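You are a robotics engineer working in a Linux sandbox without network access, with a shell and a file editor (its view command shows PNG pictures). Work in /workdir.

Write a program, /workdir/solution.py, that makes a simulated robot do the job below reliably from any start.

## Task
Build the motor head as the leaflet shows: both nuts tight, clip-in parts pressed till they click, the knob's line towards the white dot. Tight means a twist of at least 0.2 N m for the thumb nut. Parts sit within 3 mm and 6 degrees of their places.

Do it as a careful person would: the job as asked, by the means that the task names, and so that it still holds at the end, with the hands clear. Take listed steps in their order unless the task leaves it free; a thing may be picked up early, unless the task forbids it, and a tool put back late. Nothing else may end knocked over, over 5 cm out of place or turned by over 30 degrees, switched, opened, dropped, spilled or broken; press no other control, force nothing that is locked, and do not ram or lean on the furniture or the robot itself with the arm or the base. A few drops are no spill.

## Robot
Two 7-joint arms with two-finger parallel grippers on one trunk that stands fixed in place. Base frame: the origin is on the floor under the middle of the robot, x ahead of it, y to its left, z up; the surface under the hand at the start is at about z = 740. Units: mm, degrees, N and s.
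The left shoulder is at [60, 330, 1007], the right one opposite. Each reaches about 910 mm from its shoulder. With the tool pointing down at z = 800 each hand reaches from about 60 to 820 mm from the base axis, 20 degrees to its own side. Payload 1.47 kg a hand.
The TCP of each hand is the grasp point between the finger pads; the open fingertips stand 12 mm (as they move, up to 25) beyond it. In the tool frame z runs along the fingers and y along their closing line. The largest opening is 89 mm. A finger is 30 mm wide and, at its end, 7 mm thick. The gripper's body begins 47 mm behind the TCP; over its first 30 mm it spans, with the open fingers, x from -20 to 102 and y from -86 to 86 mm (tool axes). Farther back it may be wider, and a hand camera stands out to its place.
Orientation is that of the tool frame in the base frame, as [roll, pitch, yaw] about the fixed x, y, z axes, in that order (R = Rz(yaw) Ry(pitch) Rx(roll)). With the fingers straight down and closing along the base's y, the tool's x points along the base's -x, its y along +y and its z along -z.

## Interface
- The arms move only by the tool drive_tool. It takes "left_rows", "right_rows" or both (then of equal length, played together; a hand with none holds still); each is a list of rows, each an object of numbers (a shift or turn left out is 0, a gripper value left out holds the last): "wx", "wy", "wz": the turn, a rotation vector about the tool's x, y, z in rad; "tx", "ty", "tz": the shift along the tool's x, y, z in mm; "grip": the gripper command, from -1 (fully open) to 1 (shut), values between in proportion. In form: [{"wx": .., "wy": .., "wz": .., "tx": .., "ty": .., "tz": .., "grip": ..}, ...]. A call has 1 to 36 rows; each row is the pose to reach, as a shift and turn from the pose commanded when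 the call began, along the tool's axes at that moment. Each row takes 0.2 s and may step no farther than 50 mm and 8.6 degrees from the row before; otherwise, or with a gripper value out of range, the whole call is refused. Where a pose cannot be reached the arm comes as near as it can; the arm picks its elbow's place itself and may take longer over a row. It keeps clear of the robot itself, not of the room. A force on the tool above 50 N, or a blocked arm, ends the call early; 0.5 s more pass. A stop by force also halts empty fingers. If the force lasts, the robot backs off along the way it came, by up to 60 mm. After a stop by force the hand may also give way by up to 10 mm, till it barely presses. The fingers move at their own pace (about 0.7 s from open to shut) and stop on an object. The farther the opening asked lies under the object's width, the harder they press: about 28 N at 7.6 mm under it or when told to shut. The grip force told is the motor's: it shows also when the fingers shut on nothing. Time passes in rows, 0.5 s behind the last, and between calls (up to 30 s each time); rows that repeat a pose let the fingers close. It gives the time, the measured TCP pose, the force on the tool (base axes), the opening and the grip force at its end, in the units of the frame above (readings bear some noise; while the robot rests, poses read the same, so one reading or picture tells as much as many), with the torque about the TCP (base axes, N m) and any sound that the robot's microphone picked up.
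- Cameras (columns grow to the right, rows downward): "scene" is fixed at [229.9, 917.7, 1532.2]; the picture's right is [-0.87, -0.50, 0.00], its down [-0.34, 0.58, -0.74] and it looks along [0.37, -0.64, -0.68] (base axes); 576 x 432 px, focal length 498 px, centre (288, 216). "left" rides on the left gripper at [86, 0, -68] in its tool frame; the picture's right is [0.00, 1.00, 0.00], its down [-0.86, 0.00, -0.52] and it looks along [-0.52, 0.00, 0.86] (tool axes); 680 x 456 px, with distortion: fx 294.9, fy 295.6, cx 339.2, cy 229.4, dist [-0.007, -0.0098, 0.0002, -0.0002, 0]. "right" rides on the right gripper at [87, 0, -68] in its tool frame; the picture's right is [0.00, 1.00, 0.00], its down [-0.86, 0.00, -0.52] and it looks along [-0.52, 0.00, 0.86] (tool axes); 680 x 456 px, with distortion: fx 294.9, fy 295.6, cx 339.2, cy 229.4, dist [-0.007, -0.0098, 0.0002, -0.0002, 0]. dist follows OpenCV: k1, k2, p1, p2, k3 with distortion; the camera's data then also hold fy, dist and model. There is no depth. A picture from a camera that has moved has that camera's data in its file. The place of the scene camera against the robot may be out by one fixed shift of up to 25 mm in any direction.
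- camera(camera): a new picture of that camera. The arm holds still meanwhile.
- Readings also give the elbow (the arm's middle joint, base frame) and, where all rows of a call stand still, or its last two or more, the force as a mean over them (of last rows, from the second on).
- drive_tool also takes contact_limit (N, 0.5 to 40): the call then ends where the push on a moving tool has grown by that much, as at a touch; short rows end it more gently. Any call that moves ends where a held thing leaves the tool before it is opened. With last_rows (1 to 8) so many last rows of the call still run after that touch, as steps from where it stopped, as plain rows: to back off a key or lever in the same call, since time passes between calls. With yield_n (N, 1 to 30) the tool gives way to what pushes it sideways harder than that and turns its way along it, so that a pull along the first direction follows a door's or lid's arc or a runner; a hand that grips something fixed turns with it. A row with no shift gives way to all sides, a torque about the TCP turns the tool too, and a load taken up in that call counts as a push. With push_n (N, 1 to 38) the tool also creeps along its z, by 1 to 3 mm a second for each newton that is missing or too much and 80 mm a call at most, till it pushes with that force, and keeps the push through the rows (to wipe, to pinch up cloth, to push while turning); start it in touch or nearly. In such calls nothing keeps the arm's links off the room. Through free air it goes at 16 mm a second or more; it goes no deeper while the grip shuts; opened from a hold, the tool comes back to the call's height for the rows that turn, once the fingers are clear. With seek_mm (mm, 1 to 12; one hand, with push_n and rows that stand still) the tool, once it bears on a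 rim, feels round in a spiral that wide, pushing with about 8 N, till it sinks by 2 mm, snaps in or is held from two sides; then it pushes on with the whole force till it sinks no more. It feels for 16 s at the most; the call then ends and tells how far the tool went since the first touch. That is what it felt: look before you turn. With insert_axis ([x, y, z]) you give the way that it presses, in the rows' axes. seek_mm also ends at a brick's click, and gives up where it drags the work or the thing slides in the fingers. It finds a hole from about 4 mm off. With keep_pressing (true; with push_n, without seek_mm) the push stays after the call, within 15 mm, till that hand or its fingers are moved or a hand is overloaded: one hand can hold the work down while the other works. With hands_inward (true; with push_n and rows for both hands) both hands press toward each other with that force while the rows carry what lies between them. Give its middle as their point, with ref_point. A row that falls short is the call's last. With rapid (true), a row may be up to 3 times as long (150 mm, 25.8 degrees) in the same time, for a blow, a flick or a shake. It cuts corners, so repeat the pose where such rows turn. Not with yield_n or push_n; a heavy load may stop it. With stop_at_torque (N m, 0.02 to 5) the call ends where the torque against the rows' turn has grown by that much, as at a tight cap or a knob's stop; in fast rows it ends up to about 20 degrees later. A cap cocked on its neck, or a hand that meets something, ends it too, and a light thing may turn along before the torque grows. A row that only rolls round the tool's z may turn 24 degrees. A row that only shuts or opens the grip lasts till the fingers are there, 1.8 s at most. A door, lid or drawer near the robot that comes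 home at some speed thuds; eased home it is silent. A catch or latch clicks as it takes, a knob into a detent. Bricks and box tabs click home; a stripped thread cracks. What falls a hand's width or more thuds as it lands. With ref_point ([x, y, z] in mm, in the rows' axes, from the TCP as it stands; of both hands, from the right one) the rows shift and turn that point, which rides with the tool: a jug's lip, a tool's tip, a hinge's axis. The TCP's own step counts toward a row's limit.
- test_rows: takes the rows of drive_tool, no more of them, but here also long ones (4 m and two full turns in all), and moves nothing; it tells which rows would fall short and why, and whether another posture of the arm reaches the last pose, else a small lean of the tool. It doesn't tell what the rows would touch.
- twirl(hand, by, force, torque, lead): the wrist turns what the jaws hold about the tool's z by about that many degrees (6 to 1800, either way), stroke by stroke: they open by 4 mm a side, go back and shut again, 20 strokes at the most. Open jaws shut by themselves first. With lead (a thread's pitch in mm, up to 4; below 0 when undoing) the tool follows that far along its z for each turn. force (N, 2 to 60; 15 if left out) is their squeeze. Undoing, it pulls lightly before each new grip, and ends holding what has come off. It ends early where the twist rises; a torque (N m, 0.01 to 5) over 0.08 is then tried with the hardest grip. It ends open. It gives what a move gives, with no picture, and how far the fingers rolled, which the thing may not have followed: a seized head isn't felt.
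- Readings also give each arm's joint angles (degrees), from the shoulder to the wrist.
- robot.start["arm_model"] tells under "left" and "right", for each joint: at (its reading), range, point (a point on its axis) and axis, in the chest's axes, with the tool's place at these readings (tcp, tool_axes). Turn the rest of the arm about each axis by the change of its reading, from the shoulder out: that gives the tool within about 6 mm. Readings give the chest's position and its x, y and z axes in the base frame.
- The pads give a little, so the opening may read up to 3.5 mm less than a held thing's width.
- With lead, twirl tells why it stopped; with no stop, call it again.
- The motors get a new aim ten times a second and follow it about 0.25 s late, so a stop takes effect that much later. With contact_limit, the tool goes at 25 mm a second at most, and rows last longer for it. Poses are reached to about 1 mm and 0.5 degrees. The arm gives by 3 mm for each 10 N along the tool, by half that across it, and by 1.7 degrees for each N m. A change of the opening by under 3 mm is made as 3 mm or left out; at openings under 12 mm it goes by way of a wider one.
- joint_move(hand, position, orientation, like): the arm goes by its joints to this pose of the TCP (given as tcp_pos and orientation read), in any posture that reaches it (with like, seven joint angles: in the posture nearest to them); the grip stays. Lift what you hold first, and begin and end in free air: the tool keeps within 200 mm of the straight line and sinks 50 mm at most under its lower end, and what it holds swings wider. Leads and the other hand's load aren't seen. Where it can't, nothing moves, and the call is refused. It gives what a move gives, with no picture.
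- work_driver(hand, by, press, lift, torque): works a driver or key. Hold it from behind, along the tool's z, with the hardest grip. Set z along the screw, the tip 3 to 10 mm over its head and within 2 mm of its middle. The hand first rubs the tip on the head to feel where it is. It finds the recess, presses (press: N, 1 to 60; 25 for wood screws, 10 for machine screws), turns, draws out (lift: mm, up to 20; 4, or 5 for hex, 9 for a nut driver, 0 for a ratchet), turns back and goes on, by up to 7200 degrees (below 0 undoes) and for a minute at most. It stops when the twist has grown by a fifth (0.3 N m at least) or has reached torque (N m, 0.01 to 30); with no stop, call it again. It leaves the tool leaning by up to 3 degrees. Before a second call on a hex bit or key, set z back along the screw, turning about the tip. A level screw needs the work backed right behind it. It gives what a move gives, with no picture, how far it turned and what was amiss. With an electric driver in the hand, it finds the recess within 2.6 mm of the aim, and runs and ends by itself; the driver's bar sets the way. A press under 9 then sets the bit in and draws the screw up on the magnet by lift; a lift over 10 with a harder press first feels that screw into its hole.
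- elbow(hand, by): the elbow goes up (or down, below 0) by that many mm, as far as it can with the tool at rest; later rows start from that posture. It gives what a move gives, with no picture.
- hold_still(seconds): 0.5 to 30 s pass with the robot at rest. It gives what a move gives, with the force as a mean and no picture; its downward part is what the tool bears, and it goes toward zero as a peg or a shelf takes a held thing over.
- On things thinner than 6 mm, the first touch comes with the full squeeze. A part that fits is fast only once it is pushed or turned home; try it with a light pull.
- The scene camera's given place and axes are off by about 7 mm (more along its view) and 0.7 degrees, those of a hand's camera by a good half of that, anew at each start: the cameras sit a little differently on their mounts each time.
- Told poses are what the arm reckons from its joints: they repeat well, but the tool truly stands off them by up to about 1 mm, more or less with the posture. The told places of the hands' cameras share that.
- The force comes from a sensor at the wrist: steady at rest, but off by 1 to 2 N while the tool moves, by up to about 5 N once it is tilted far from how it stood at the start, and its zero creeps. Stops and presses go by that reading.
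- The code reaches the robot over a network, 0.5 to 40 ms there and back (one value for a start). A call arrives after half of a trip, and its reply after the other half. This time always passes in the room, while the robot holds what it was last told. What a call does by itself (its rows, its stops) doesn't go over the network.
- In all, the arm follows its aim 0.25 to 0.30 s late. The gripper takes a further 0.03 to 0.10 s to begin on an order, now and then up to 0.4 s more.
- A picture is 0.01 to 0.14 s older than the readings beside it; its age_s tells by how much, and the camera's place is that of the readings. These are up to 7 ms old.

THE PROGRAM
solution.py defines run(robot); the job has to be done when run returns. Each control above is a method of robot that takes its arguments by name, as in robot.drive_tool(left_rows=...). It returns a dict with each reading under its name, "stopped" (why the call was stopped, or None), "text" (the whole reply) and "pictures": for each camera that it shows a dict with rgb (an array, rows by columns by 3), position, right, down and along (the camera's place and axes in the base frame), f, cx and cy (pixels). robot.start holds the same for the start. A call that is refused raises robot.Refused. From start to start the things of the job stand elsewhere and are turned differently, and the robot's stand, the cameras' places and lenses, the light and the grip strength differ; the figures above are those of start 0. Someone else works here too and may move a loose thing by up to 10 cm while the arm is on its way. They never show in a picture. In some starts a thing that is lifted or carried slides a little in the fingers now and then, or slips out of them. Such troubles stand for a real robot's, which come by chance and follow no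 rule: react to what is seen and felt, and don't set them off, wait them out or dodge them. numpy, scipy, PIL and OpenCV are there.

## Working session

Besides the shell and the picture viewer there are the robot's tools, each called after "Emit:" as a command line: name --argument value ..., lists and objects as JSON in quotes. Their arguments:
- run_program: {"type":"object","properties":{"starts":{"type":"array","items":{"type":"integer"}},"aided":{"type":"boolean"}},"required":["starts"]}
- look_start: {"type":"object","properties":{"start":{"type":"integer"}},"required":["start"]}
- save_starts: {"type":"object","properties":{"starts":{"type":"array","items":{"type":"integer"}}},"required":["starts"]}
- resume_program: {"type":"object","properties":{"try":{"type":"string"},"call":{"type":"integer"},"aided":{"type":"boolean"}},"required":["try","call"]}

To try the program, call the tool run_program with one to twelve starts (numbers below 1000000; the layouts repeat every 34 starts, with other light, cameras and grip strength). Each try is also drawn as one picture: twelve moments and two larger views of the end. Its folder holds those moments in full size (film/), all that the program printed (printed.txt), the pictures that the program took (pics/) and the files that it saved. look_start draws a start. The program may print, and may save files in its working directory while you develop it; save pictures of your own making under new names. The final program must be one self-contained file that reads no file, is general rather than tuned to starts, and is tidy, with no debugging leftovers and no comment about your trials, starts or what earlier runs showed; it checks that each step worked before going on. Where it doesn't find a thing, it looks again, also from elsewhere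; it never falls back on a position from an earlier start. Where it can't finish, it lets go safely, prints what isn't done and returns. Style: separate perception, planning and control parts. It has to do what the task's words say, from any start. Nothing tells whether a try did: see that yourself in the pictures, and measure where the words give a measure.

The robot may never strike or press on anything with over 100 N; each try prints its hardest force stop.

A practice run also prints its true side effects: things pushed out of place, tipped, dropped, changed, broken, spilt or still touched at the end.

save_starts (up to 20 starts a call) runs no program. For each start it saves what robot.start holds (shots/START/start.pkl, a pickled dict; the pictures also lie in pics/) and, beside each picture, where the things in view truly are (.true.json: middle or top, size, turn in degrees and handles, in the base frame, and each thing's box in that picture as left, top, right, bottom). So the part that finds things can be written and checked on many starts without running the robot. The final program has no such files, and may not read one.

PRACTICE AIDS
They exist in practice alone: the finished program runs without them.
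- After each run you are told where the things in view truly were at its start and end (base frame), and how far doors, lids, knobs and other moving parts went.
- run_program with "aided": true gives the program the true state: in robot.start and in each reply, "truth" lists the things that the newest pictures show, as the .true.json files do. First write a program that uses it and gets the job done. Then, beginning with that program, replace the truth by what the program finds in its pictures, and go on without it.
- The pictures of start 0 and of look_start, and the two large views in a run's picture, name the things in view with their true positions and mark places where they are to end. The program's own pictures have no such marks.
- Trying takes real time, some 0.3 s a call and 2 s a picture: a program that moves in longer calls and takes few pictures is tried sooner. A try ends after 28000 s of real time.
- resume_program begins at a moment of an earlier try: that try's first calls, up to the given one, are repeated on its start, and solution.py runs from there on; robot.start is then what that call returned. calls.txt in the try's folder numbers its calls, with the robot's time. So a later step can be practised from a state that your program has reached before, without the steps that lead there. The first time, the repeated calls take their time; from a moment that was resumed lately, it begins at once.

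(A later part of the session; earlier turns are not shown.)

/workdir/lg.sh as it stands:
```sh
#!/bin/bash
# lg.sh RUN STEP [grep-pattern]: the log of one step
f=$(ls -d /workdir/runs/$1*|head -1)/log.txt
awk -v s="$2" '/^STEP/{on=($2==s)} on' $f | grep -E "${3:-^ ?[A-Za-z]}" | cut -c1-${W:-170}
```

```bash
cd /workdir && grep -h -B3 "^SETBACK.*slid" runs/023*/log.txt | cut -c1-190 | grep -v "^--"; echo; W=140 ./lg.sh 023_start42 3 "." | grep -B2 "^SETBACK the right" | head -9; echo; W=140 ./lg.sh 023_start42 2 "." | grep -B4 "^SETBACK the speed board sl"; echo; W=150 ./lg.sh 023_start36 19 "." | grep -B16 -A2 "^SETBACK the handle isn" | grep -v "camera\|hand \|joint"; grep -h -B1 "^SETBACK.*been moved" runs/023*/log.txt | grep -v "^--" | paste - - | cut -c1-110
```

```text
 hand cord post q4.6 s0.45 d[0.45 0.08 0.41] r[0.01 0.41 0.01]; q5.5 s0.61 d[0.32 0.17 0.3 ] r[ 0.01 -3.34  0.01]; i032_hand
 hold cord post change 1.48 s0.61 q5.5 dw0.0
 HELD cord post true-model in tool [0.8 0.2 0.1] tilt 0/0 yaw 120.0/-60.1
SETBACK the cord post has slid in the fingers call 85
 hand cord post q4.0 s0.30 d[ 0.07 -0.21  0.07] r[-0.02 -0.02 -0.02]; q5.5 s0.64 d[-2.36  0.17 -2.33] r[  0.01 -14.22   0.01]; i025_hand
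 hold cord post change 1.40 s0.64 q5.5 dw0.0
 HELD cord post true-model in tool [-0.6 -0.1  0.2] tilt 1/0 yaw 105.0/-75.0
SETBACK the cord post has slid in the fingers call 44

  #330 643s r joint dq2 p[475.4  21.  950.3] F[ 0.1  0.  -0.5] w21.9  
  #331 651s r drive 36r tx=-42.07 tz=157.02 contact_limit=6 p[474.6  20.7 795.2] F[-0.2 -0.7 -0.4] w22.4 STOP 
SETBACK the right hand met something on its way down call 331
--
  #335 658s r joint dq3 p[ 454.9 -190.2  950.1] F[-0.1 -0.6 -0.7] w22.4  
  #336 665s r drive 36r tx=-42.07 tz=157.02 contact_limit=6 p[ 454.7 -189.5  794.5] F[-0.6 -0.6 -0.4] w22.4 STOP 
SETBACK the right hand met something on its way down call 336
--
  #340 672s r joint dq1 p[ 575.  -104.7  950.4] F[-0.5 -0.7 -0.3] w22.4  

  #153 313s l drive 5r tx=2.00 tz=3.46 contact_limit=5 p[ 432.1 -181.6  765.6] F[-0.3 -0.2  0.6] w78.0  
  #154 315s l drive 2r grip=1.00  p[ 432.1 -181.6  765.9] F[-0.3 -0.1  0.8] w68.0  
  #155 316s l drive 5r tx=-10.00 tz=-17.32  p[ 432.2 -180.6  785.7] F[-0.3  0.1  0.3] w68.0  
  #156 318s l drive 9r tx=-80.18 ty=-0.14 tz=-139.89  p[ 432.4 -180.4  873.7] F[-0.2 -0.4  1.1] w0.0 STOP stopped in row 5 (left hand): the 
SETBACK the speed board slipped out of the fingers call 156

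  #1088 2349s r drive 2r tx=2.40 ty=-0.57 tz=4.39  p[631.4 161.1 939.7] F[ 0.5 -1.6 -1.4] w21.9  stops so far: 1
  #1089 2350s r drive 6r tx=7.00 tz=12.12 contact_limit=4 p[631.1 160.8 925.6] F[ 0.6 -1.3 -1.4] w21.9  stops so far: 1
  #1090 2354s r drive 16r tx=8.80 tz=15.24 contact_limit=4 p[631.1 161.  913.3] F[ 0.4 -1.7 -0.5] w21.9 STOP stops so far: 1
 peck handle aim [0. 0.] at [0.   0.04 2.14] gap 0.0
  #1091 2356s r drive 8r tx=4.07 tz=7.05 contact_limit=12 p[631.4 161.  912.8] F[-2.8 -5.2  7.5] w21.9  stops so far: 1
 lowered handle 1.64
  #1092 2358s r drive 2r grip=0.32  p[631.1 160.8 913. ] F[ 0.2 -1.8 -0.9] w30.0  stops so far: 1
  #1093 2359s r drive 6r tx=-12.65 ty=0.30 tz=-21.56  p[630.8 161.8 929.9] F[-0.9 -1.4 -0.8] w30.0  stops so far: 1
  #1094 2361s r drive 5r tx=-29.54 tz=-51.17  p[631.1 161.  988.6] F[ 0.7 -1.6 -1. ] w30.0  stops so far: 1
  #1095 2362s r drive 2r grip=1.00  p[631.1 161.  988.8] F[ 0.6 -1.6 -1. ] w0.0  stops so far: 1
  #1097 2367s r drive 4r tx=0.72 ty=0.25 tz=14.74 contact_limit=6 p[657.  231.9 975.7] F[ 0.4 -1.5 -1. ] w0.0  stops so far: 1
  #1098 2371s r drive 17r tx=-9.30 tz=16.11 contact_limit=3 p[657.1 231.8 957.9] F[ 0.7 -1.5 -0.9] w0.0  stops so far: 1
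 felt handle -5.72 False
  #1099 2372s r drive 5r tx=10.00 tz=-17.32  p[657.5 231.7 977.3] F[ 0.5 -1.7 -1.1] w0.0  stops so far: 1
  #1100 2374s r drive 2r tx=-1.50 ty=-0.06 tz=-13.56  p[651.3 226.2 989.3] F[ 0.7 -1.6 -0.8] w0.0  stops so far: 1
SETBACK the handle isn't seated call 1100
 DIFF handle [673. 233. 901.] in deck [ -3.   17.  129.2] yaw -180.0 tilt 71.0 model off [-16.5  -2.    2.1]
  #1102 2375s r drive 4r tx=7.48 tz=-13.00  p[ 651.3  226.5 1003.5] F[ 0.6 -1.9 -0.9] w0.0  stops so far: 1
 gone? handle 1424 1328	SETBACK the handle has been moved call 1134
 gone? handle 1063 484	SETBACK the handle has been moved call 483
 gone? handle 1166 440	SETBACK the handle has been moved call 680
 gone? vent cap 100 48	SETBACK the vent cap has been moved call 77
 gone? vent cap 100 59	SETBACK the vent cap has been moved call 92
 gone? cover 645 491	SETBACK the cover has been moved call 329
 gone? cover 645 490	SETBACK the cover has been moved call 340
 gone? silencer 957 367	SETBACK the silencer has been moved call 221
```

```bash
cd /workdir && wc -l src/* && cat src/60_job*
```

```text
   283 src/10_geometry.py
   294 src/20_catalogue.py
   690 src/30_perception.py
   662 src/40_planning.py
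   223 src/50_control.py
   409 src/60_job.py
  2561 total


# ======================================================================================
# The job
# ======================================================================================

# Where each camera stands for the first look round, where on the table it looks, and the bearing of the picture's top.
SURVEY = {
    "left": (((430, 120, 1060), (600, 180), -140), ((620, 0, 1120), (620, 60), -100), ((610, 180, 1130), (620, 180), 0),
             ((760, 430, 1110), (720, 430), 0), ((600, 680, 1110), (620, 620), 40), ((640, 400, 1120), (620, 330), 90),
             ((440, 500, 1100), (540, 500), 120)),
    "right": (((430, -200, 1060), (600, -150), 130), ((640, -20, 1120), (620, -60), 90), ((600, -100, 1130), (600, -60), 0),
              ((760, -230, 1110), (760, -230), 0), ((620, -400, 1110), (640, -330), -70),
              ((440, -330, 1100), (540, -300), -110)),
}

ATTEMPTS = 9       # at each step
MOVES = 8          # of parts in one attempt
FEELS = 22         # for a part's place
SEATED = 1.8       # how far above its seat a part may be felt
NUT_TORQUE = 0.35  # N m
NEARBY = 110       # how far about a place a look at it shows things well


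class Job:
    """Works through the leaflet."""

    def __init__(self, robot):
        self.world, readings = World(), dict(robot.start)
        self.arms = {hand: Arm(robot, hand, readings, self.world) for hand in HANDS}
        self.arm, self.transfer = self.arms["left"], None
        self.doubts, self.bad_spots, self.dragged, self.stirred = collections.Counter(), [], np.zeros(3), True

    def use(self, hand):
        """Gives an arm the table to itself, and parks the other; with no hand, both."""
        for other in self.arms.values():
            if other.hand != hand and distance(other.tool, parking_pose(other.hand)) > 20:
                other.rise()
                other.travel(parking_pose(other.hand))
        self.arm = self.arms.get(hand, self.arm)
        return self.arm

    def doubt(self, reason, place=None, times=2):
        """Raises a setback on a sign that may be false, but only the first few times in a step."""
        self.doubts[reason] += 1
        if self.doubts[reason] <= times:
            raise Setback(reason, place)

    # ---- Looking ----

    def look_round(self):
        views = []
        for hand, stations in SURVEY.items():
            arm = self.use(hand)
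            arm.grip(OPEN)
            arm.rise()
            for eye, target, bearing in stations:
                arm.travel(looking_pose(eye, (*target, TABLE_TOP), bearing))
                views.append(arm.look())
        return views

    def survey(self):
        self.world.survey(self.look_round())

    def inspect(self, place, wanted=()):
        """Looks at a place from three sides, and brings what is known of it up to date."""
        world, point = self.world, np.array([*place[:2], TABLE_TOP])
        arm, views = self.use(nearest_hand(point)), []
        arm.grip(OPEN)
        for side in 50 * sum(self.doubts.values()) + np.arange(0, 360, 120):
            tool = viewpoint(arm.hand, point, side, arm.relief(), arm.joints)
            if tool is not None:
                arm.travel(tool)
                views.append(arm.look())
        world.review(views)
        for kind in {*wanted, *(thing.kind for thing in world.lost if apart(thing.centre, point) < NEARBY)}:
            if views and kind.grips and kind in world.missing():
                world.refind(kind, views, point)

    def seek(self, kind):
        """The loose parts of a kind, or the deck. If none is known, it is looked for all over and on top of things."""
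        def known():
            return [thing for thing in self.world.of(kind) if thing not in self.world.seats]
        if not known():
            self.world.review(self.look_round())
        for thing in [thing for large in (DECK, COVER, MOTOR, RACK) for thing in self.world.of(large)]:
            if not known():
                self.inspect(thing.centre, [kind])
        if not known():
            raise Setback(f"the {kind.name} wasn't found")
        return known()

    def watch(self, thing, view):
        """Brings a thing's pose up to date by a picture; gives how far it was off."""
        known = thing.centre
        if not self.world.track(thing, [view]):
            raise Setback(f"the {thing.kind.name} isn't where it was", known)
        return apart(thing.centre, known)

    def check_hold(self, view):
        """Makes sure by a picture that the part lies in the fingers as it did."""
        arm, part = self.arm, self.arm.part
        found = self.world.seen_in_hand(part, view)
        change = outline_change(view, part, found.thing)
        trace("hold", self, found, change)
        if found.support > 0.55 and part.kind in (COVER, MOTOR, GASKET) and change < 3:
            part.pose, arm.part_in_hand = found.thing.pose, inverse(arm.tool) @ found.thing.pose
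        elif found.support > 0.5 and change > 1.3 or abs(arm.width - arm.held_width) > 3:
            self.doubt(f"the {part.kind.name} has slid in the fingers", times=3)

    # ---- Handling ----

    def reach(self, transfer):
        """Brings the open fingers round a part; gives the tool's pose there, or None if the part lies otherwise."""
        arm, part = self.use(transfer.hand), transfer.part
        grasp = inverse(part.pose) @ transfer.take

        def as_planned():
            return distance(part.pose @ grasp, transfer.take) < 6 and angle_between(part.pose @ grasp, transfer.take) < 8
        arm.grip(OPEN)
        way, view = arm.hover(transfer.take), arm.look()
        for thing in self.world.gone(view):
            self.doubt(f"the {thing.kind.name} has been moved", thing.centre)
        self.watch(part, view)
        if not as_planned():
            return None
        tool = part.pose @ grasp
        height = max(40, hand_lift(relief_without(self.world), tool[:3, :3], tool[:3, 3], (OPEN,), ROOMY) + 10)
        arm.descend(way, shift(z=height) @ tool)
        if self.watch(part, arm.look()) > 3.5:
            self.doubt(f"the {part.kind.name} isn't lying as it seemed to", part.centre, 1)
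        if not as_planned():
            arm.rise()
            return None
        tool = part.pose @ grasp
        arm.grip(transfer.grip.openings[1])
        arm.settle(shift(z=height) @ tool)
        if arm.feel(shift(z=4) @ tool, 5, step=5) or arm.feel(tool, 5) and distance(arm.tool, tool) > 2:
            raise Setback(f"the hand met something on its way to the {part.kind.name}", part.centre)
        return tool

    def put_down(self, place):
        """Sets the held part down on the table."""
        arm, part = self.arm, self.arm.part
        tool = place @ inverse(arm.part_in_hand)
        self.bad_spots.append((moved(place, part.kind.shape.centre), 50))
        arm.descend(arm.hover(tool), shift(z=14) @ tool)
        arm.feel(shift(z=5) @ tool, 3, step=3) or arm.feel(shift(z=-12) @ tool, 3)
        trace("set down", arm.tool[2, 3] - tool[2, 3])
        arm.let_go(self.transfer.grip)
        part.pose = place
        self.bad_spots.pop()
        arm.rise(25)

    def line_up(self, base, seat):
        """Brings the held part over its seat by what the camera shows; gives the tool's pose for the part's seat."""
        arm, kind = self.arm, self.arm.part.kind

        def seated():
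            return base.pose @ seat @ inverse(arm.part_in_hand)

        def check():
            view = arm.look()
            if kind is not COVER and self.watch(base, view) > 8:
                self.doubt(f"the {base.kind.name} has been moved", base.centre)
            self.check_hold(view)
        way = arm.hover(seated())
        check()
        arm.descend(way, shift(z=kind.entry + 25) @ seated())
        check()
        return seated()

    def insert(self, base, seat):
        """Feels for the way into the held part's seat, and lowers it as far as the hand has room."""
        arm, kind = self.arm, self.arm.part.kind
        tool = self.line_up(base, seat)
        gap = max(hand_lift(arm.relief(), tool[:3, :3], tool[:3, 3], self.transfer.grip.openings, TIGHT) + 1.2, 0)
        if gap > kind.entry - 3:
            raise Setback(f"the {kind.name} lies badly in the fingers")
        bottom, misses = gap or -3, []
        arm.settle(shift(z=kind.entry + 20) @ tool)
        if arm.feel(shift(z=kind.entry + 6) @ tool, 4, step=3):
            raise Setback(f"the {kind.name} met something above its place")
        for _ in range(FEELS):
            aim = shift(*next_offset(misses)) @ tool
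            if misses:
                arm.move(shift(z=3) @ arm.aim, shift(z=misses[-1][1] + 3) @ aim, step=3)
            arm.feel(shift(z=bottom) @ aim, 4)
            offset = arm.tool[:3, 3] - tool[:3, 3]
            trace("peck", kind.name, aim, tool, offset, gap)
            if offset[2] < max(kind.entry - 3.5, gap + 0.5):
                break
            misses.append(((offset + aim[:3, 3] - tool[:3, 3]) * (0.5, 0.5, 0), offset[2]))
        else:
            raise Setback(f"the {kind.name} didn't go into its place")
        if offset[2] > gap + 1:
            arm.feel(shift(z=bottom - 3) @ aim, 12)
        trace("lowered", kind.name, arm.tool[2, 3] - tool[2, 3])

    def carry_out(self, transfer):
        """Moves a part as planned; tells whether it did, or has only seen that the plan has to be made anew."""
        part, base = transfer.part, transfer.base
        seat = base and inverse(base.pose) @ transfer.place
        trace("transfer", transfer)
        if base and part.kind is COVER:
            self.preview(transfer)
        tool = self.reach(transfer)
        if tool is None:
            return False
        arm, self.transfer = self.arm, transfer
        arm.take(part, transfer.grip, tool)
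        arm.rise(20)
        if base is None:
            self.put_down(transfer.place)
            return True
        self.insert(base, seat)
        if part.kind is NUT:
            arm.tighten(NUT_TORQUE)
        arm.let_go(transfer.grip)
        part.pose = base.pose @ seat
        arm.rise(25)
        return True

    def preview(self, transfer):
        """Looks at a base with the empty hand, as the hand will stand there with a part that hides it."""
        arm, tool = self.use(transfer.hand), transfer.place @ inverse(transfer.part.pose) @ transfer.take
        arm.grip(OPEN)
        arm.hover(tool)
        if self.watch(transfer.base, arm.look()) > 8:
            self.doubt(f"the {transfer.base.kind.name} has been moved", transfer.base.centre)

    def drag(self, drag):
        """Pulls the deck over the table."""
        arm, deck = self.use(drag.hand), drag.deck
        hook = inverse(deck.pose) @ drag.hook
        trace("drag", drag.way)
        arm.grip(OPEN)
        way = arm.hover(drag.hook)
        if self.watch(deck, arm.look()) > 8:
            raise Setback("the deck has been moved", deck.centre)
        arm.grip(0)
        arm.descend(way, deck.pose @ hook)
        start, along = arm.tool, unit(drag.way)
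        arm.feel(shift(*drag.way + HOOK_GAP * along) @ arm.aim, 12, step=3)
        gone = along * max(dot(arm.tool[:3, 3] - start[:3, 3], along) - HOOK_GAP, 0)
        self.dragged = self.dragged + gone
        self.world.place(deck, shift(*gone) @ deck.pose)
        arm.move(shift(*-HOOK_GAP * along) @ arm.aim, step=3)
        arm.rise(20)
        self.inspect(deck.centre)

    def press_home(self, part, seat):
        """Feels with the fingertips how high a part stands, and presses it till it is down and a clip has clicked."""
        arm, kind = self.arm, part.kind
        point = moved(seat, (*kind.push_point, kind.shape.high[2]))
        relief, tool = relief_without(self.world, part), None
        for hand in sorted(HANDS, key=lambda hand: hand != arm.hand):
            tool = pressing_pose(hand, point, kind.push_opening, relief, self.arms[hand].joints)
            if tool is not None:
                arm = self.use(hand)
                break
        else:
            raise Setback(f"the {kind.name} can't be reached to press it", point)
        arm.grip(kind.push_opening)
        near = shift(z=kind.entry + 4) @ tool
        arm.descend(arm.hover(tool), near)
        arm.settle(near)

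        def height():
            return arm.tool[2, 3] - tool[2, 3]

        def clicked():
            return any(other.clicks for other in self.arms.values())
        for last in (False, False, True):
            touched = arm.feel(shift(z=-6) @ tool, 3)
            felt = height()
            trace("felt", kind.name, felt, clicked())
            seated = touched and -3 < felt < SEATED + 1.2 * clicked() and (clicked() or not kind.clips)
            if seated or last or not touched or felt > kind.entry - 1.5:
                break
            arm.press(kind.push, clicked if kind.clips else lambda: height() < 0.5)
        arm.rise(20)
        if not seated:
            part.pose = shift(z=max(felt, 0)) @ seat if touched else part.pose
            if touched and felt < SEATED:
                self.doubt(f"the {kind.name} hasn't clicked", point, 1)
            else:
                raise Setback(f"the {kind.name} isn't seated", point)

    def check_seat(self, part, base, seat):
        """Makes sure by a picture that a part which isn't pressed lies in its place."""
        arm = self.arm
        arm.grip(OPEN)
        view = arm.look()
        if part.kind is not COVER:
            self.watch(base, view)
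        self.watch(part, view)
        aside, _, angle = misfit(part, base.pose @ seat)
        trace("lies", part.kind.name, aside, angle)
        if aside > 2.4 or angle > 4.5:
            self.doubt(f"the {part.kind.name} lies off its place", part.centre, 3)

    # ---- The steps ----

    def make_room(self):
        """Brings the deck within reach, and takes parts away from where they would be boxed in."""
        deck = self.seek(DECK)[0]
        for _ in range(MOVES):
            move = next_chore(self.world, deck, self.dragged)
            if move is None:
                break
            self.drag(move) if isinstance(move, Drag) else self.carry_out(move)

    def bring(self, kind, base, seat):
        """Brings a part of a kind into a seat, unless one is there already that needs only pressing; gives the part."""
        part = lodged(self.world, kind, base.pose @ seat)
        self.doubts["lodged"] += part is not None
        if part and (self.doubts["lodged"] % 3 or any(arm.clicks for arm in self.arms.values())):
            grasp = plan_grasp(self.world, part, base) if kind is NUT else None
            if grasp and self.reach(grasp) is not None:
                self.arm.tighten(NUT_TORQUE)
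                self.arm.rise(25)
            return part
        for _ in range(MOVES):
            parts = [part] if part else self.seek(kind)
            transfer = next_move(self.world, parts, base, seat)
            if transfer is None:
                raise Setback(f"no way was found to move the {kind.name}", parts[0].centre)
            if self.carry_out(transfer) and transfer.base is base:
                return transfer.part
        raise Setback(f"the {kind.name} didn't come to lie as planned")

    def fit(self, kind, base_kind, seat):
        """One attempt at a step of the leaflet."""
        base = (self.world.of(base_kind) or self.seek(base_kind))[0]
        part = self.bring(kind, base, seat)
        if kind.push:
            self.press_home(part, base.pose @ seat)
        if kind in (GASKET, COVER, KNOB):
            self.check_seat(part, base, seat)
        self.world.seats[part] = seat
        trace("after", part, self, base.pose @ seat)

    def empty_hand(self):
        """Takes the hand up, and puts what it holds down on the table."""
        arm = self.arm
        arm.aim = arm.tool
        arm.rise(15)
        if arm.part:
            place = plan_set_down(self.world, self.transfer, inverse(arm.part_in_hand), self.bad_spots)
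            if place is None:
                raise Setback(f"there is no place to put the {arm.part.kind.name} down")
            self.put_down(place)

    def recover(self, place):
        """Empties the hand, and finds out anew where things are: about a place, and where any have been lost."""
        self.empty_hand()
        visited = []
        while self.world.table and place is not None and len(visited) < 4:
            self.inspect(place)
            visited.append(place)
            place = next((thing.centre for thing in self.world.lost
                          if all(apart(thing.centre, other) > NEARBY for other in visited)), None)

    def persist(self, action, *arguments):
        """Tries an action till it works, with a fresh look after each setback; tells whether it did work."""
        self.doubts.clear()
        for arm in self.arms.values():
            arm.clicks = 0
        place = None
        for _ in range(ATTEMPTS):
            try:
                if place is not None:
                    self.recover(place)
                    place = None
                action(*arguments)
                return True
            except Setback as setback:
                print(f"Setback: {setback}.")
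                trace("SETBACK", setback, self)
                self.doubts["any"] += 1
                self.stirred = True
                if place is None:
                    place = self.arm.tool[:3, 3] if setback.place is None else setback.place
        return False

    def withdraw(self):
        if self.arm.part:
            self.empty_hand()
        self.use(None)

    def build(self):
        """Works through the steps; gives those that aren't done."""
        steps = list(STEPS[len(self.world.seats):])
        while steps and (self.world.table or self.persist(self.survey)):
            trace("step", len(STEPS) - len(steps), self)
            if self.stirred:
                self.persist(self.make_room)
                self.stirred = False
            if not self.persist(self.fit, *steps[0]):
                break
            steps.pop(0)
        self.persist(self.withdraw)
        return steps


def run(robot):
    left = Job(robot).build()
    print("Not done: " + ", ".join(kind.name for kind, _, _ in left) + "." if left else "The motor head is built.")
```

```bash
cd /workdir && cat src/50_control*
```

```text
# ======================================================================================
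# Control
# ======================================================================================

class Setback(Exception):
    """A step didn't go as planned, and has to be tried anew after a fresh look about a place (else under the hand)."""

    def __init__(self, reason, place=None):
        super().__init__(reason)
        self.place = place


class Refusal(Setback):
    """The robot refused a move."""


GIVE = np.array([0.25, 0.25, 0.5])  # mm by which the arm yields to each N, sideways and upwards


class Arm:
    """One arm with its gripper and its camera, and the part that it holds."""

    def __init__(self, robot, hand, readings, world):
        self.robot, self.hand, self.readings, self.world = robot, hand, readings, world
        self.part, self.part_in_hand, self.held_width, self.asked_width = None, None, 0.0, self.width
        self.aim, self.clicks = self.tool, 0

    def reading(self, name):
        return np.array(self.readings[f"{self.hand}_{name}"], float)

    @property
    def tool(self):
        axes = Rotation.from_euler("xyz", self.reading("orientation"), degrees=True).as_matrix()
        return pose(axes, self.reading("tcp_pos"))

    @property
    def joints(self):
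        return self.reading("joint angles")

    @property
    def force(self):
        return self.reading("ft_force")

    @property
    def width(self):
        return float(self.reading("grip_width"))

    @property
    def opening(self):
        return int(np.clip(round(self.width), 0, 89))

    @property
    def load(self):
        """Points on the outside of the held part, in the tool frame."""
        return moved(self.part_in_hand, self.part.kind.shape.hull) if self.part else np.zeros((0, 3))

    def call(self, control, **arguments):
        try:
            reply = getattr(self.robot, control)(**arguments)
        except self.robot.Refused as refusal:
            trace("REFUSED", control, refusal)
            raise Refusal(f"{control} was refused: {refusal}") from None
        self.readings.update(reply)
        self.clicks += bool(re.search(r"heard:.*(snap|click)", reply["text"]))
        if self.part:
            self.part.pose = self.tool @ self.part_in_hand
        trace("call", self, control, arguments, reply)
        emptied = self.width < min(self.asked_width + 1, self.held_width - 2)
        if self.part and (emptied or "left the tool" in reply["text"]):
            part, self.part, self.aim = self.part, None, self.tool
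            self.world.lose(part)
            raise Setback(f"the {part.kind.name} slipped out of the fingers")
        return reply

    def drive(self, rows, **options):
        return self.call("drive_tool", **{f"{self.hand}_rows": rows}, **options)

    def arrive(self, aim):
        """Notes the commanded pose, about which the measured one scatters, unless the tool stands well off it."""
        tool = self.tool
        self.aim = pose(aim[:3, :3] if angle_between(aim, tool) < 0.45 else tool[:3, :3],
                        aim[:3, 3] if distance(aim, tool) < 1.1 else tool[:3, 3])

    def follow(self, waypoints, step, **options):
        """Sends the commanded pose straight through poses, by that many mm a row; gives why it was stopped, if it was."""
        path = [self.aim]
        for goal in waypoints:
            start = path[-1]
            count = int(np.ceil(max(distance(start, goal) / step, angle_between(start, goal) / 6, 1)))
            path += [between(start, goal, (k + 1) / count) for k in range(count)]
        path.append(path[-1])
        for first in range(0, len(path) - 1, 36):
            leg = path[first:first + 37]
            changes = [inverse(leg[0]) @ goal for goal in leg[1:]]
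            rows = [dict(zip(("tx", "ty", "tz", "wx", "wy", "wz"), map(float, [*c[:3, 3], *rotation_vector(c)])))
                    for c in changes]
            stopped, self.aim = self.drive(rows, **options)["stopped"], leg[-1]
            if stopped:
                way = unit(leg[-1][:3, 3] - leg[0][:3, 3])
                self.aim = shift(*way * dot(way, self.tool[:3, 3] - self.aim[:3, 3])) @ self.aim
                return stopped
        return None

    def move(self, *waypoints, step=35.0):
        """Goes straight through poses in free air."""
        stopped = self.follow(waypoints, step)
        self.arrive(self.aim)
        if stopped:
            raise Setback(f"the {self.hand} arm was stopped: {stopped}")

    def feel(self, goal, limit, step=1.2):
        """Goes towards a pose till it is there or meets a force; tells whether it met one."""
        touched = bool(self.follow([goal], step, contact_limit=limit))
        if not touched:
            self.arrive(goal)
        return touched

    def descend(self, way, goal):
        """Goes down a way to a pose in free air, heeding any touch."""
        if self.follow([rung for rung in way if rung[2, 3] > goal[2, 3] + 20] + [goal], 5, contact_limit=6):
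            raise Setback(f"the {self.hand} hand met something on its way down")
        self.arrive(goal)

    def press(self, most, done):
        """From a touch, bears straight down with a rising force till something is done, and eases off again."""
        rest, touch = self.force, self.aim
        for wanted in [force for force in (7, 14, 21, 28, 34, 40) if force < most] + [most]:
            change = GIVE * (self.force - rest - wanted * Z)
            if self.follow([shift(*change) @ self.aim], 1.2) or done():
                break
        self.move(shift(z=2) @ touch, step=4)

    def settle(self, goal, step=20.0):
        """Goes to a pose, and makes up for what it is still off."""
        for _ in range(3):
            if distance(self.aim, goal) < 0.2 and angle_between(self.aim, goal) < 0.1:
                return
            self.move(goal, step=step)
        if distance(self.tool, goal) > 2.5 or angle_between(self.tool, goal) > 1.5:
            raise Setback(f"the {self.hand} arm fell short")

    def grip(self, opening):
        if opening != self.asked_width:
            self.asked_width = opening
            self.drive([{"grip": float(np.clip(1 - 2 * opening / OPEN, -1, 1))}] * 2)

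    def relief(self):
        return relief_without(self.world, self.part)

    def rise(self, slowly=0):
        """Goes straight up to the height of travel, slowly for the first so many mm."""
        if slowly:
            self.move(shift(z=slowly) @ self.aim, step=6)
        rungs, _ = ladder(self.hand, self.tool, self.opening, self.load, self.relief(), self.joints)
        if distance(rungs[0], rungs[-1]) > 5:
            self.move(*rungs[1:], step=25)

    def travel(self, tool, joints=None):
        """Goes from one pose at the height of travel to another."""
        relief = self.relief()
        joints = posture_for(self.hand, tool, relief) if joints is None else joints
        if joints is None:
            raise Setback(f"the {self.hand} arm can't reach there")
        stages = route(self.hand, self.joints, joints, self.opening, self.load, relief)
        for stage, goal in zip(stages, [*forward(self.hand, np.array(stages))[0][:-1], tool]):
            self.swing(goal, stage)

    def swing(self, tool, joints, splits=3):
        """One move by the joints. It is made in halves where the wrist is about straight, or where it is refused."""
        change, bends = np.abs(joints - self.joints), (joints[5], self.joints[5])
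        if change.max() < 8 or not splits:
            self.move(tool)
            return
        if splits == 1 or change[4:].max() < 36 or min(bends) > 20 or max(bends) < -20:
            angles = Rotation.from_matrix(tool[:3, :3]).as_euler("xyz", degrees=True)
            try:
                stopped = self.call("joint_move", hand=self.hand, position=tool[:3, 3].tolist(),
                                    orientation=angles.tolist(), like=joints.tolist())["stopped"]
            except Refusal:
                pass
            else:
                self.arrive(tool)
                if stopped:
                    raise Setback(f"the {self.hand} arm was stopped: {stopped}")
                return
        middle = (self.joints + joints) / 2
        self.swing(forward(self.hand, middle)[0], middle, splits - 1)
        self.swing(tool, joints, splits - 1)

    def hover(self, tool):
        """Goes high above a pose; gives the way down to it."""
        rungs, joints = ladder(self.hand, tool, self.opening, self.load, self.relief())
        self.travel(rungs[-1], joints)
        return rungs[-2::-1]

    def look(self):
        picture = self.call("camera", camera=self.hand)["pictures"][self.hand]
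        return View(picture, self.world.cameras[self.hand], Thing(hand_kind(self.opening), self.tool))

    def take(self, part, grip, tool):
        """Shuts the fingers on a part, from about a pose that is right for it; they centre the part between them."""
        self.grip(max(grip.width - part.kind.squeeze, 0))
        if not grip.width - 7 < self.width < grip.width + 2.5:
            self.let_go(grip)
            raise Setback(f"the fingers didn't close on the {part.kind.name}")
        off = (inverse(self.tool) @ tool)[:3, 3] * (1, 0, 1)
        self.part, self.part_in_hand, self.held_width = part, shift(*off) @ inverse(tool) @ part.pose, self.width

    def let_go(self, grip):
        self.part = None
        self.grip(grip.openings[1])

    def tighten(self, torque):
        """Screws down the nut that is between the fingers."""
        self.part, self.asked_width = None, OPEN / 2
        for _ in range(5):
            reply = self.call("twirl", hand=self.hand, by=1440, force=20, torque=torque, lead=1.0)
            self.aim = self.tool
            if "torque asked" in reply["text"]:
                return
        raise Setback("the nut didn't come tight")
```

```bash
cd /workdir && cat src/20_catalogue*
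```

```text
# ======================================================================================
# Catalogue: what the things look like, how they may lie, where they are held and where they belong
# ======================================================================================

ORANGE, RED, YELLOW, GREEN, BLUE, NAVY, WHITE, GREY, SLATE, BLACK, TABLE, ANY, PRINT = range(13)
MIRROR = TABLE

TABLE_TOP, TABLE_WIDTH = 740.0, 1350.0
OPEN = 88.8
FINGER_GAP = 5.0  # between an open finger and a part
CLIP = dict(clips=True, push=45.0)

UPRIGHT, UPSIDE_DOWN = np.eye(4), turn(X, 180)
ON_X_SIDE, ON_Y_SIDE = turn(Y, 90), turn(X, 90)


@dataclass(eq=False)
class Grip:
    """A place to hold a part: the pads close along an axis of the part, on a patch of its faces."""
    axis: np.ndarray
    width: float
    centre: tuple = None
    patch: tuple = None      # the patch's size across and along the part's z; a line on a round face
    penalty: float = 0.0
    headings: int = 1        # in how many directions about the part's z the same grip can be taken
    steepest: float = 180.0  # how far the tool may lean from the part's z

    @property
    def openings(self):
        """Of the fingers as they hold the part, and as they come and go."""
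        return self.width, min(self.width + 2 * FINGER_GAP, OPEN)


@dataclass(eq=False)
class Kind:
    """One kind of thing. Its frame has z along the way it is put in, and the origin at its foot."""
    name: str
    shape: Shape
    colour: int
    order: int = 1           # how often it looks the same in one turn about z; 0 if it is round
    rests: tuple = (UPRIGHT,)
    rare_rests: tuple = ()
    reversible: bool = False
    grips: tuple = ()
    entry: float = 0.0       # its way from the mouth of its place down to its seat
    squeeze: float = OPEN    # how far under its width the jaws are told to shut
    push: float = 0.0        # the most force with which the fingertips press it home; 0 if it is set down by hand
    push_point: tuple = (0, 0)
    push_opening: int = 0    # of the fingers as they press
    clips: bool = False

    def resting(self, rest):
        """The pose in which it lies so on the table, with its middle over the origin."""
        centred = rest @ shift(*-self.shape.centre)
        return shift(z=TABLE_TOP - moved(centred, self.shape.hull)[:, 2].min()) @ centred

    def symmetries(self, steps=12):
        """The turns that leave it looking the same."""
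        count = self.order or steps
        turns = [turn(Z, 360 * k / count) for k in range(count)]
        if self.reversible:
            turns += [t @ shift(z=self.shape.high[2]) @ UPSIDE_DOWN for t in turns]
        return turns


@dataclass(eq=False)
class Thing:
    kind: Kind
    pose: np.ndarray

    @property
    def centre(self):
        return moved(self.pose, self.kind.shape.centre)


def clearance(points, things, limit=30.0):
    """How far points are from the nearest of some things, up to a limit; below 0 inside one."""
    flat = points.reshape(-1, 3)
    nearest = np.full(len(flat), limit)
    low, high = flat.min(0) - limit, flat.max(0) + limit
    for thing in things:
        shape, centre = thing.kind.shape, thing.centre
        if (centre + shape.radius > low).all() and (centre - shape.radius < high).all():
            local = moved(inverse(thing.pose), flat)
            near = (np.abs(local - shape.centre) < shape.high - shape.centre + limit).all(1)
            if near.any():
                nearest[near] = np.minimum(nearest[near], shape.clearance(local[near]))
    return nearest.reshape(points.shape[:-1])


def mirrored(make):
    return [make(1), make(-1)]


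def mark(size, z, colour, at=(0, 0), **options):
    return Solid(size, (z, z), colour, at, **options)


DECK_FLOOR, WELL_FLOOR, COVER_TOP = 8.0, 12.0, 132.0

DECK = Kind("deck", Shape([
    Solid(241, (0, DECK_FLOOR), BLACK, edges=False),
    Solid(247, (7, 16), ORANGE, hole=241),
    Solid(139, (DECK_FLOOR, 30), BLACK, hole=133),
    Solid(133, (DECK_FLOOR, WELL_FLOOR), BLACK, edges=False),
    Solid(55.5, (WELL_FLOOR, 14.5), BLACK, hole=49.6),
    *mirrored(lambda s: Solid((29.4, 63.6), (DECK_FLOOR, 26), BLACK, (86 * s, 0), hole=(23.3, 57.6))),
    Solid((67.5, 23.3), (DECK_FLOOR, 18), BLACK, (0, -86), hole=(61.5, 17.5)),
    Solid((71.4, 27.3), (DECK_FLOOR, 26), BLACK, (0, 87), hole=(65.3, 21.3)),
    Solid(31, (DECK_FLOOR, 22), WHITE, (-62, -62), hole=24),
    Solid((29.4, 29.4), (DECK_FLOOR, 18), WHITE, (62, -62), hole=(23.2, 23.2)),
    *mirrored(lambda s: Solid((36, 34), (0, 15), BLACK, (142 * s, 0), bevel=2)),
    *mirrored(lambda s: mark(11, 15, BLACK, (144 * s, 0))),
    *mirrored(lambda s: Solid(14, (DECK_FLOOR, 138), BLACK, (61 * s, 61))),
    *mirrored(lambda s: Solid(6, (138, 156), ANY, (61 * s, 61))),
], 4), BLACK)

COVER = Kind("cover", Shape([
    Solid(232, (0, 6), BLACK, edges=False),
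    Solid(237, (6, 18), ORANGE),
    *[Solid(229 - 5.5 * k, (18 + 28 * k, 46 + 28 * k), BLACK, edges=False) for k in range(4)],
    Solid(210, (COVER_TOP - 2, COVER_TOP), BLACK),
    Solid(52, (COVER_TOP, 148.5), BLACK, hole=44),
    Solid(5.7, (COVER_TOP, 143), ANY, (44, -58)),
    mark((33, 40), COVER_TOP, ORANGE, (-42, -60), hole=(24, 31)),
    mark(5.4, COVER_TOP, WHITE, (44, -35)),
    mark(10.5, COVER_TOP, BLACK, (0, -78)),
    *mirrored(lambda s: mark(7.8, COVER_TOP, BLACK, (61 * s, 61))),
    *mirrored(lambda s: mark((15, 24), COVER_TOP, BLACK, (70 * s, 0))),
], 4), BLACK, grips=(Grip(Y, 52, (0, 0, 140.5), (0, 16), headings=24, steepest=30),), entry=18)

RACK = Kind("rack", Shape([
    Solid((200, 40), (0, 22), SLATE, bevel=1.5),
    Solid((226, 30), (0, 3), ANY, edges=False),
    *[mark(size, 22, BLACK, (x, 0)) for size, x in ((11, -84), (11, -27), (10.2, 25), ((23.3, 30.4), 77))],
]), SLATE)

LEAFLET = Kind("leaflet", Shape([Solid((420, 301), (-3, 0), PRINT)], 10), WHITE, rests=(turn(X, 60),))

LEAFLET_FOOT = Kind("leaflet's foot", Shape([Solid((430, 200), (0, 3), PRINT, (0, 92))], 20), WHITE)
FOOT_UNDER_LEAFLET = shift(y=-150.5) @ turn(X, -60)

POST = Kind("cord post", Shape([
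    Solid(9.4, (0, 13), ORANGE, bevel=1), Solid(15.7, (13, 39), ORANGE), Solid(25, (39, 45), ORANGE, bevel=2),
], 2), ORANGE, order=0, rests=(turn(Y, 80),), rare_rests=(UPSIDE_DOWN,),
    grips=(Grip(Y, 25, (0, 0, 42), (0, 5)), Grip(Z, 45, (0, 0, 22.5), (6, 6), 6)), entry=13, **CLIP)

BOARD = Kind("speed board", Shape([
    Solid((60, 16), (0, 10.5), BLACK, bevel=1), Solid((68, 2), (10.5, 56), GREEN, (0, 3)),
    Solid((26, 10), (20, 50), ANY, (15, -3)), Solid((19, 7), (41, 51), YELLOW, (-18, -1.5)),
]), GREEN, rests=(UPRIGHT, ON_Y_SIDE), rare_rests=(turn(X, -95),),
    grips=(Grip(X, 68, (0, 3, 34), (2, 44)), Grip(Z, 56, (0, 3, 28), (2, 56), 6)),
    entry=10, push_point=(0, 3), **CLIP)

CAPACITOR = Kind("capacitor", Shape([
    Solid(22, (0, 46), NAVY, bevel=1), mark(19, 46, WHITE),
], 2), NAVY, order=0, rests=(UPRIGHT, ON_X_SIDE), rare_rests=(UPSIDE_DOWN,),
    grips=(Grip(Y, 22, (0, 0, 23), (0, 44)), Grip(Z, 46, (0, 0, 23), (14, 14), 3)), entry=14, **CLIP)

RELAY = Kind("relay", Shape([
    Solid((22, 22), (0, 30), YELLOW, bevel=1.5),
], 2), YELLOW, order=4, rests=(UPRIGHT, ON_X_SIDE), reversible=True,
    grips=(Grip(Y, 22, (0, 0, 15), (19, 27)), Grip(Z, 30, (0, 0, 15), (19, 19), 3)), entry=10, **CLIP)

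SILENCER = Kind("silencer", Shape([
    Solid((22, 56), (0, 66), GREY, bevel=2),
]), GREY, order=2, rare_rests=(ON_X_SIDE, ON_Y_SIDE), reversible=True,
    grips=(Grip(X, 22, (0, 0, 33), (52, 62)), Grip(Y, 56, (0, 0, 33), (18, 62), 4)), entry=18,
    squeeze=6, push=6)

FILTER = Kind("exhaust filter", Shape([
    Solid((64, 20), (0, 60), GREEN, hole=None, bevel=1),
    Solid((52, 20.6), (6, 52), ANY, edges=False),
]), GREEN, order=2, rare_rests=(ON_X_SIDE, ON_Y_SIDE),
    grips=(Grip(Y, 20, (0, 0, 30), (60, 58)), Grip(X, 64, (0, 0, 30), (18, 58), 4)), entry=18,
    push=30)

GASKET = Kind("gasket", Shape([
    Solid(92, (0, 10), RED, hole=59, bevel=1),
]), RED, order=0, reversible=True, grips=(Grip(Y, 20.6, (0, 35.7, 5), (24, 9)),), entry=8, squeeze=6)

MOTOR = Kind("motor", Shape([
    Solid(129.4, (0, 39), MIRROR), Solid(122.2, (39, 44.5), GREY),
    Solid((80, 44), (44.5, 78), SLATE, edges=False), Solid((62, 60), (44.5, 78), SLATE, edges=False),
    Solid(56, (78, 88), ANY, edges=False), Solid((118, 14), (78, 90), ANY, edges=False),
    Solid((95.5, 27), (88, 98), BLACK, bevel=1), *mirrored(lambda s: Solid(9, (98, 100), WHITE, (37 * s, 0))),
    Solid(29.6, (98, 112.5), ANY, bevel=0.8), mark(27, 112.5, WHITE, edges=False),
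], 2.5), SLATE, order=2, grips=(Grip(Y, 60, (0, 0, 61), (30, 30), steepest=45),), entry=9, push=10)

MOUNT = Kind("motor mount", Shape([
    Solid(42, (0, 15), BLUE, hole=30.5, bevel=1),
], 2), BLUE, order=0, rare_rests=(ON_X_SIDE,), reversible=True,
    grips=(Grip(Y, 42, (0, 0, 7.5), (0, 14)),), entry=14.5, squeeze=2, push=30, push_opening=31)

NUT = Kind("thumb nut", Shape([
    Solid(13.7, (0, 7), ANY), Solid(27, (7, 18), WHITE, bevel=1), mark(6, 18, BLACK),
], 2), WHITE, order=0, rare_rests=(UPSIDE_DOWN,), grips=(Grip(Y, 27, (0, 0, 12.5), (0, 10)),), entry=16, push=3)

LAMP = Kind("pilot lens", Shape([
    Solid(8.6, (0, 11.7), BLACK, bevel=1), Solid(14, (11.7, 17), GREEN), Solid(14, (13, 22.3), GREEN, bevel=2.5),
], 1.5), GREEN, order=0, rests=(ON_X_SIDE,), rare_rests=(UPSIDE_DOWN,),
    grips=(Grip(Y, 14, (0, 0, 16), (0, 8)), Grip(Z, 22.3, (0, 0, 11.2), (6, 6), 6)), entry=11.7, **CLIP)

ROCKER = Kind("rocker", Shape([
    Solid((21.5, 28.7), (0, 16.8), BLACK), Solid((26, 33), (16.8, 19), BLACK), Solid((18, 25), (19, 25), RED, bevel=1),
], 2), RED, order=2, rests=(UPRIGHT, turn(Y, 82), turn(X, 82)), rare_rests=(UPSIDE_DOWN,),
    grips=(Grip(X, 26, (0, 0, 18), (33, 2)), Grip(Y, 33, (0, 0, 18), (26, 2)), Grip(X, 18, (0, 0, 22), (23, 5), 2)),
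    entry=14.5, **CLIP)

KNOB = Kind("knob", Shape([
    Solid(29, (0, 17.8), GREY, bevel=1.5), mark((3, 13), 17.8, WHITE, (0, 7)),
], 1.5), GREY, rare_rests=(UPSIDE_DOWN, ON_X_SIDE),
    grips=(Grip(Y, 29.7, (0, 0, 9), (0, 15), headings=24),), entry=10, **CLIP)

PAD = Kind("air filter pad", Shape([
    Solid(41, (0, 15), YELLOW, bevel=1.5),
], 2), YELLOW, order=0, rare_rests=(ON_X_SIDE,), reversible=True,
    grips=(Grip(Y, 41, (0, 0, 7.5), (0, 13)),), entry=16.5, squeeze=5, push=6)

CAP = Kind("vent cap", Shape([
    Solid(59, (0, 15), ORANGE, hole=52, bevel=2), Solid(53, (10.5, 15), ORANGE, edges=False),
    mark(6, 15, BLACK), mark(42, 15, ANY, hole=30, edges=False),
], 2.5), ORANGE, order=0, rare_rests=(UPSIDE_DOWN, ON_X_SIDE),
    grips=(Grip(Y, 59, (0, 0, 7.5), (0, 13)),), entry=10, **CLIP)

HANDLE = Kind("handle", Shape([
    Solid((160, 26), (49.5, 63.5), ORANGE, bevel=3),
    *mirrored(lambda s: Solid((20, 26), (8.6, 49.5), ORANGE, (70 * s, 0), bevel=2)),
    *mirrored(lambda s: Solid((13.4, 22), (0, 8.6), ORANGE, (70 * s, 0), bevel=1)),
]), ORANGE, order=2, rests=(UPRIGHT, ON_Y_SIDE), rare_rests=(UPSIDE_DOWN,),
    grips=(Grip(Y, 26, (0, 0, 56.5), (60, 9)), Grip(X, 20, (70, 0, 28), (22, 38), 10)), entry=8.6, **CLIP)

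# Everything on the table. Of things alike in colour the larger come first, so that no small one is seen in a large one.
LANDMARKS = (LEAFLET, COVER, DECK, RACK, GASKET, HANDLE, FILTER, MOTOR)
SMALL_PARTS = (BOARD, SILENCER, SILENCER, CAP, PAD, MOUNT, RELAY, CAPACITOR, POST, POST, NUT, NUT, KNOB, ROCKER, LAMP)

# Places in the rack in which a part stands upright.
NESTS = ((POST, RACK, shift(-84, 0, 9)), (POST, RACK, shift(-27, 0, 9)),
         (LAMP, RACK, shift(25, 0, 10.3)), (ROCKER, RACK, shift(77, 0, 5.2)))

# The leaflet's steps in their order: the part, what it goes onto, and its seat in that thing's frame.
STEPS = (
    (POST, DECK, shift(-144, 0, 2)), (POST, DECK, shift(144, 0, 2)),
    (BOARD, DECK, shift(0, -86, DECK_FLOOR)),
    (CAPACITOR, DECK, shift(-62, -62, DECK_FLOOR)), (RELAY, DECK, shift(62, -62, DECK_FLOOR)),
    (SILENCER, DECK, shift(-86, 0, DECK_FLOOR)), (SILENCER, DECK, shift(86, 0, DECK_FLOOR)),
    (FILTER, DECK, shift(0, 87, DECK_FLOOR)),
    (GASKET, DECK, shift(0, 0, WELL_FLOOR)),
    (MOTOR, DECK, shift(0, 0, WELL_FLOOR + 9.5)),
    (MOUNT, MOTOR, shift(0, 0, 98)),
    (COVER, DECK, shift(0, 0, DECK_FLOOR)),
    (NUT, COVER, shift(-61, 61, COVER_TOP)), (NUT, COVER, shift(61, 61, COVER_TOP)),
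    (LAMP, COVER, shift(0, -78, COVER_TOP - 11.7)), (ROCKER, COVER, shift(-42, -60, COVER_TOP - 15)),
    (KNOB, COVER, shift(44, -58, COVER_TOP + 1)),
    (PAD, COVER, shift(0, 0, COVER_TOP)),
    (CAP, COVER, shift(0, 0, COVER_TOP + 6)),
    (HANDLE, COVER, shift(0, 0, COVER_TOP - 8.6)),
)


def fingertip(opening):
    """How far the fingertips stand beyond the TCP."""
    return np.sqrt(55.0 ** 2 - (opening / 2 - 9) ** 2) - 30.04


@functools.lru_cache(maxsize=None)
def hand_kind(opening):
    """The gripper, its camera and the wrist in the tool frame."""
    tip, side = fingertip(opening), opening / 2

    def finger(s):
        return [Solid((31, 7), (tip - 42, tip), BLACK, (0, s * (side + 3.5))),
                Solid((17, 12), (tip - 42, tip - 7), BLACK, (0, s * (side + 6)), edges=False),
                Solid((28, 22), (tip - 58, tip - 34), BLACK, (0, s * (side + 8)), edges=False),
                Solid((28, side + 42), (tip - 85, tip - 52), BLACK, (0, s * (side + 42) / 2), edges=False)]
    return Kind("hand", Shape([
        *finger(1), *finger(-1),
        Solid((56, 100), (-80, -46), BLACK, edges=False), Solid((78, 100), (-150, -80), BLACK, edges=False),
        Solid((34, 38), (-132, -83), BLACK, (-46, 0), edges=False),
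        Solid((46, 46), (-105, -60), BLACK, (90, 0), edges=False),
        Solid((70, 30), (-165, -105), BLACK, (65, 0), edges=False),
        Solid(96, (-290, -150), ANY, edges=False),
    ], 6), BLACK)


def fingertip_kind():
    """The ends of the open fingers, by which a hand's camera finds out how it sits."""
    tip, side = 11.45, OPEN / 2
    return Kind("fingertips", Shape([solid for s in (1, -1) for solid in (
        Solid((30.9, 5), (tip - 9, tip), BLACK, (0.6, s * (side + 4.5))),
        Solid((29.1, 2), (tip - 9, tip - 0.9), BLACK, (0.6, s * (side + 1))),
        Solid((30.9, 7), (tip - 39, tip - 9), BLACK, (0.6, s * (side + 3.5)), edges=False))], 1), BLACK)
```

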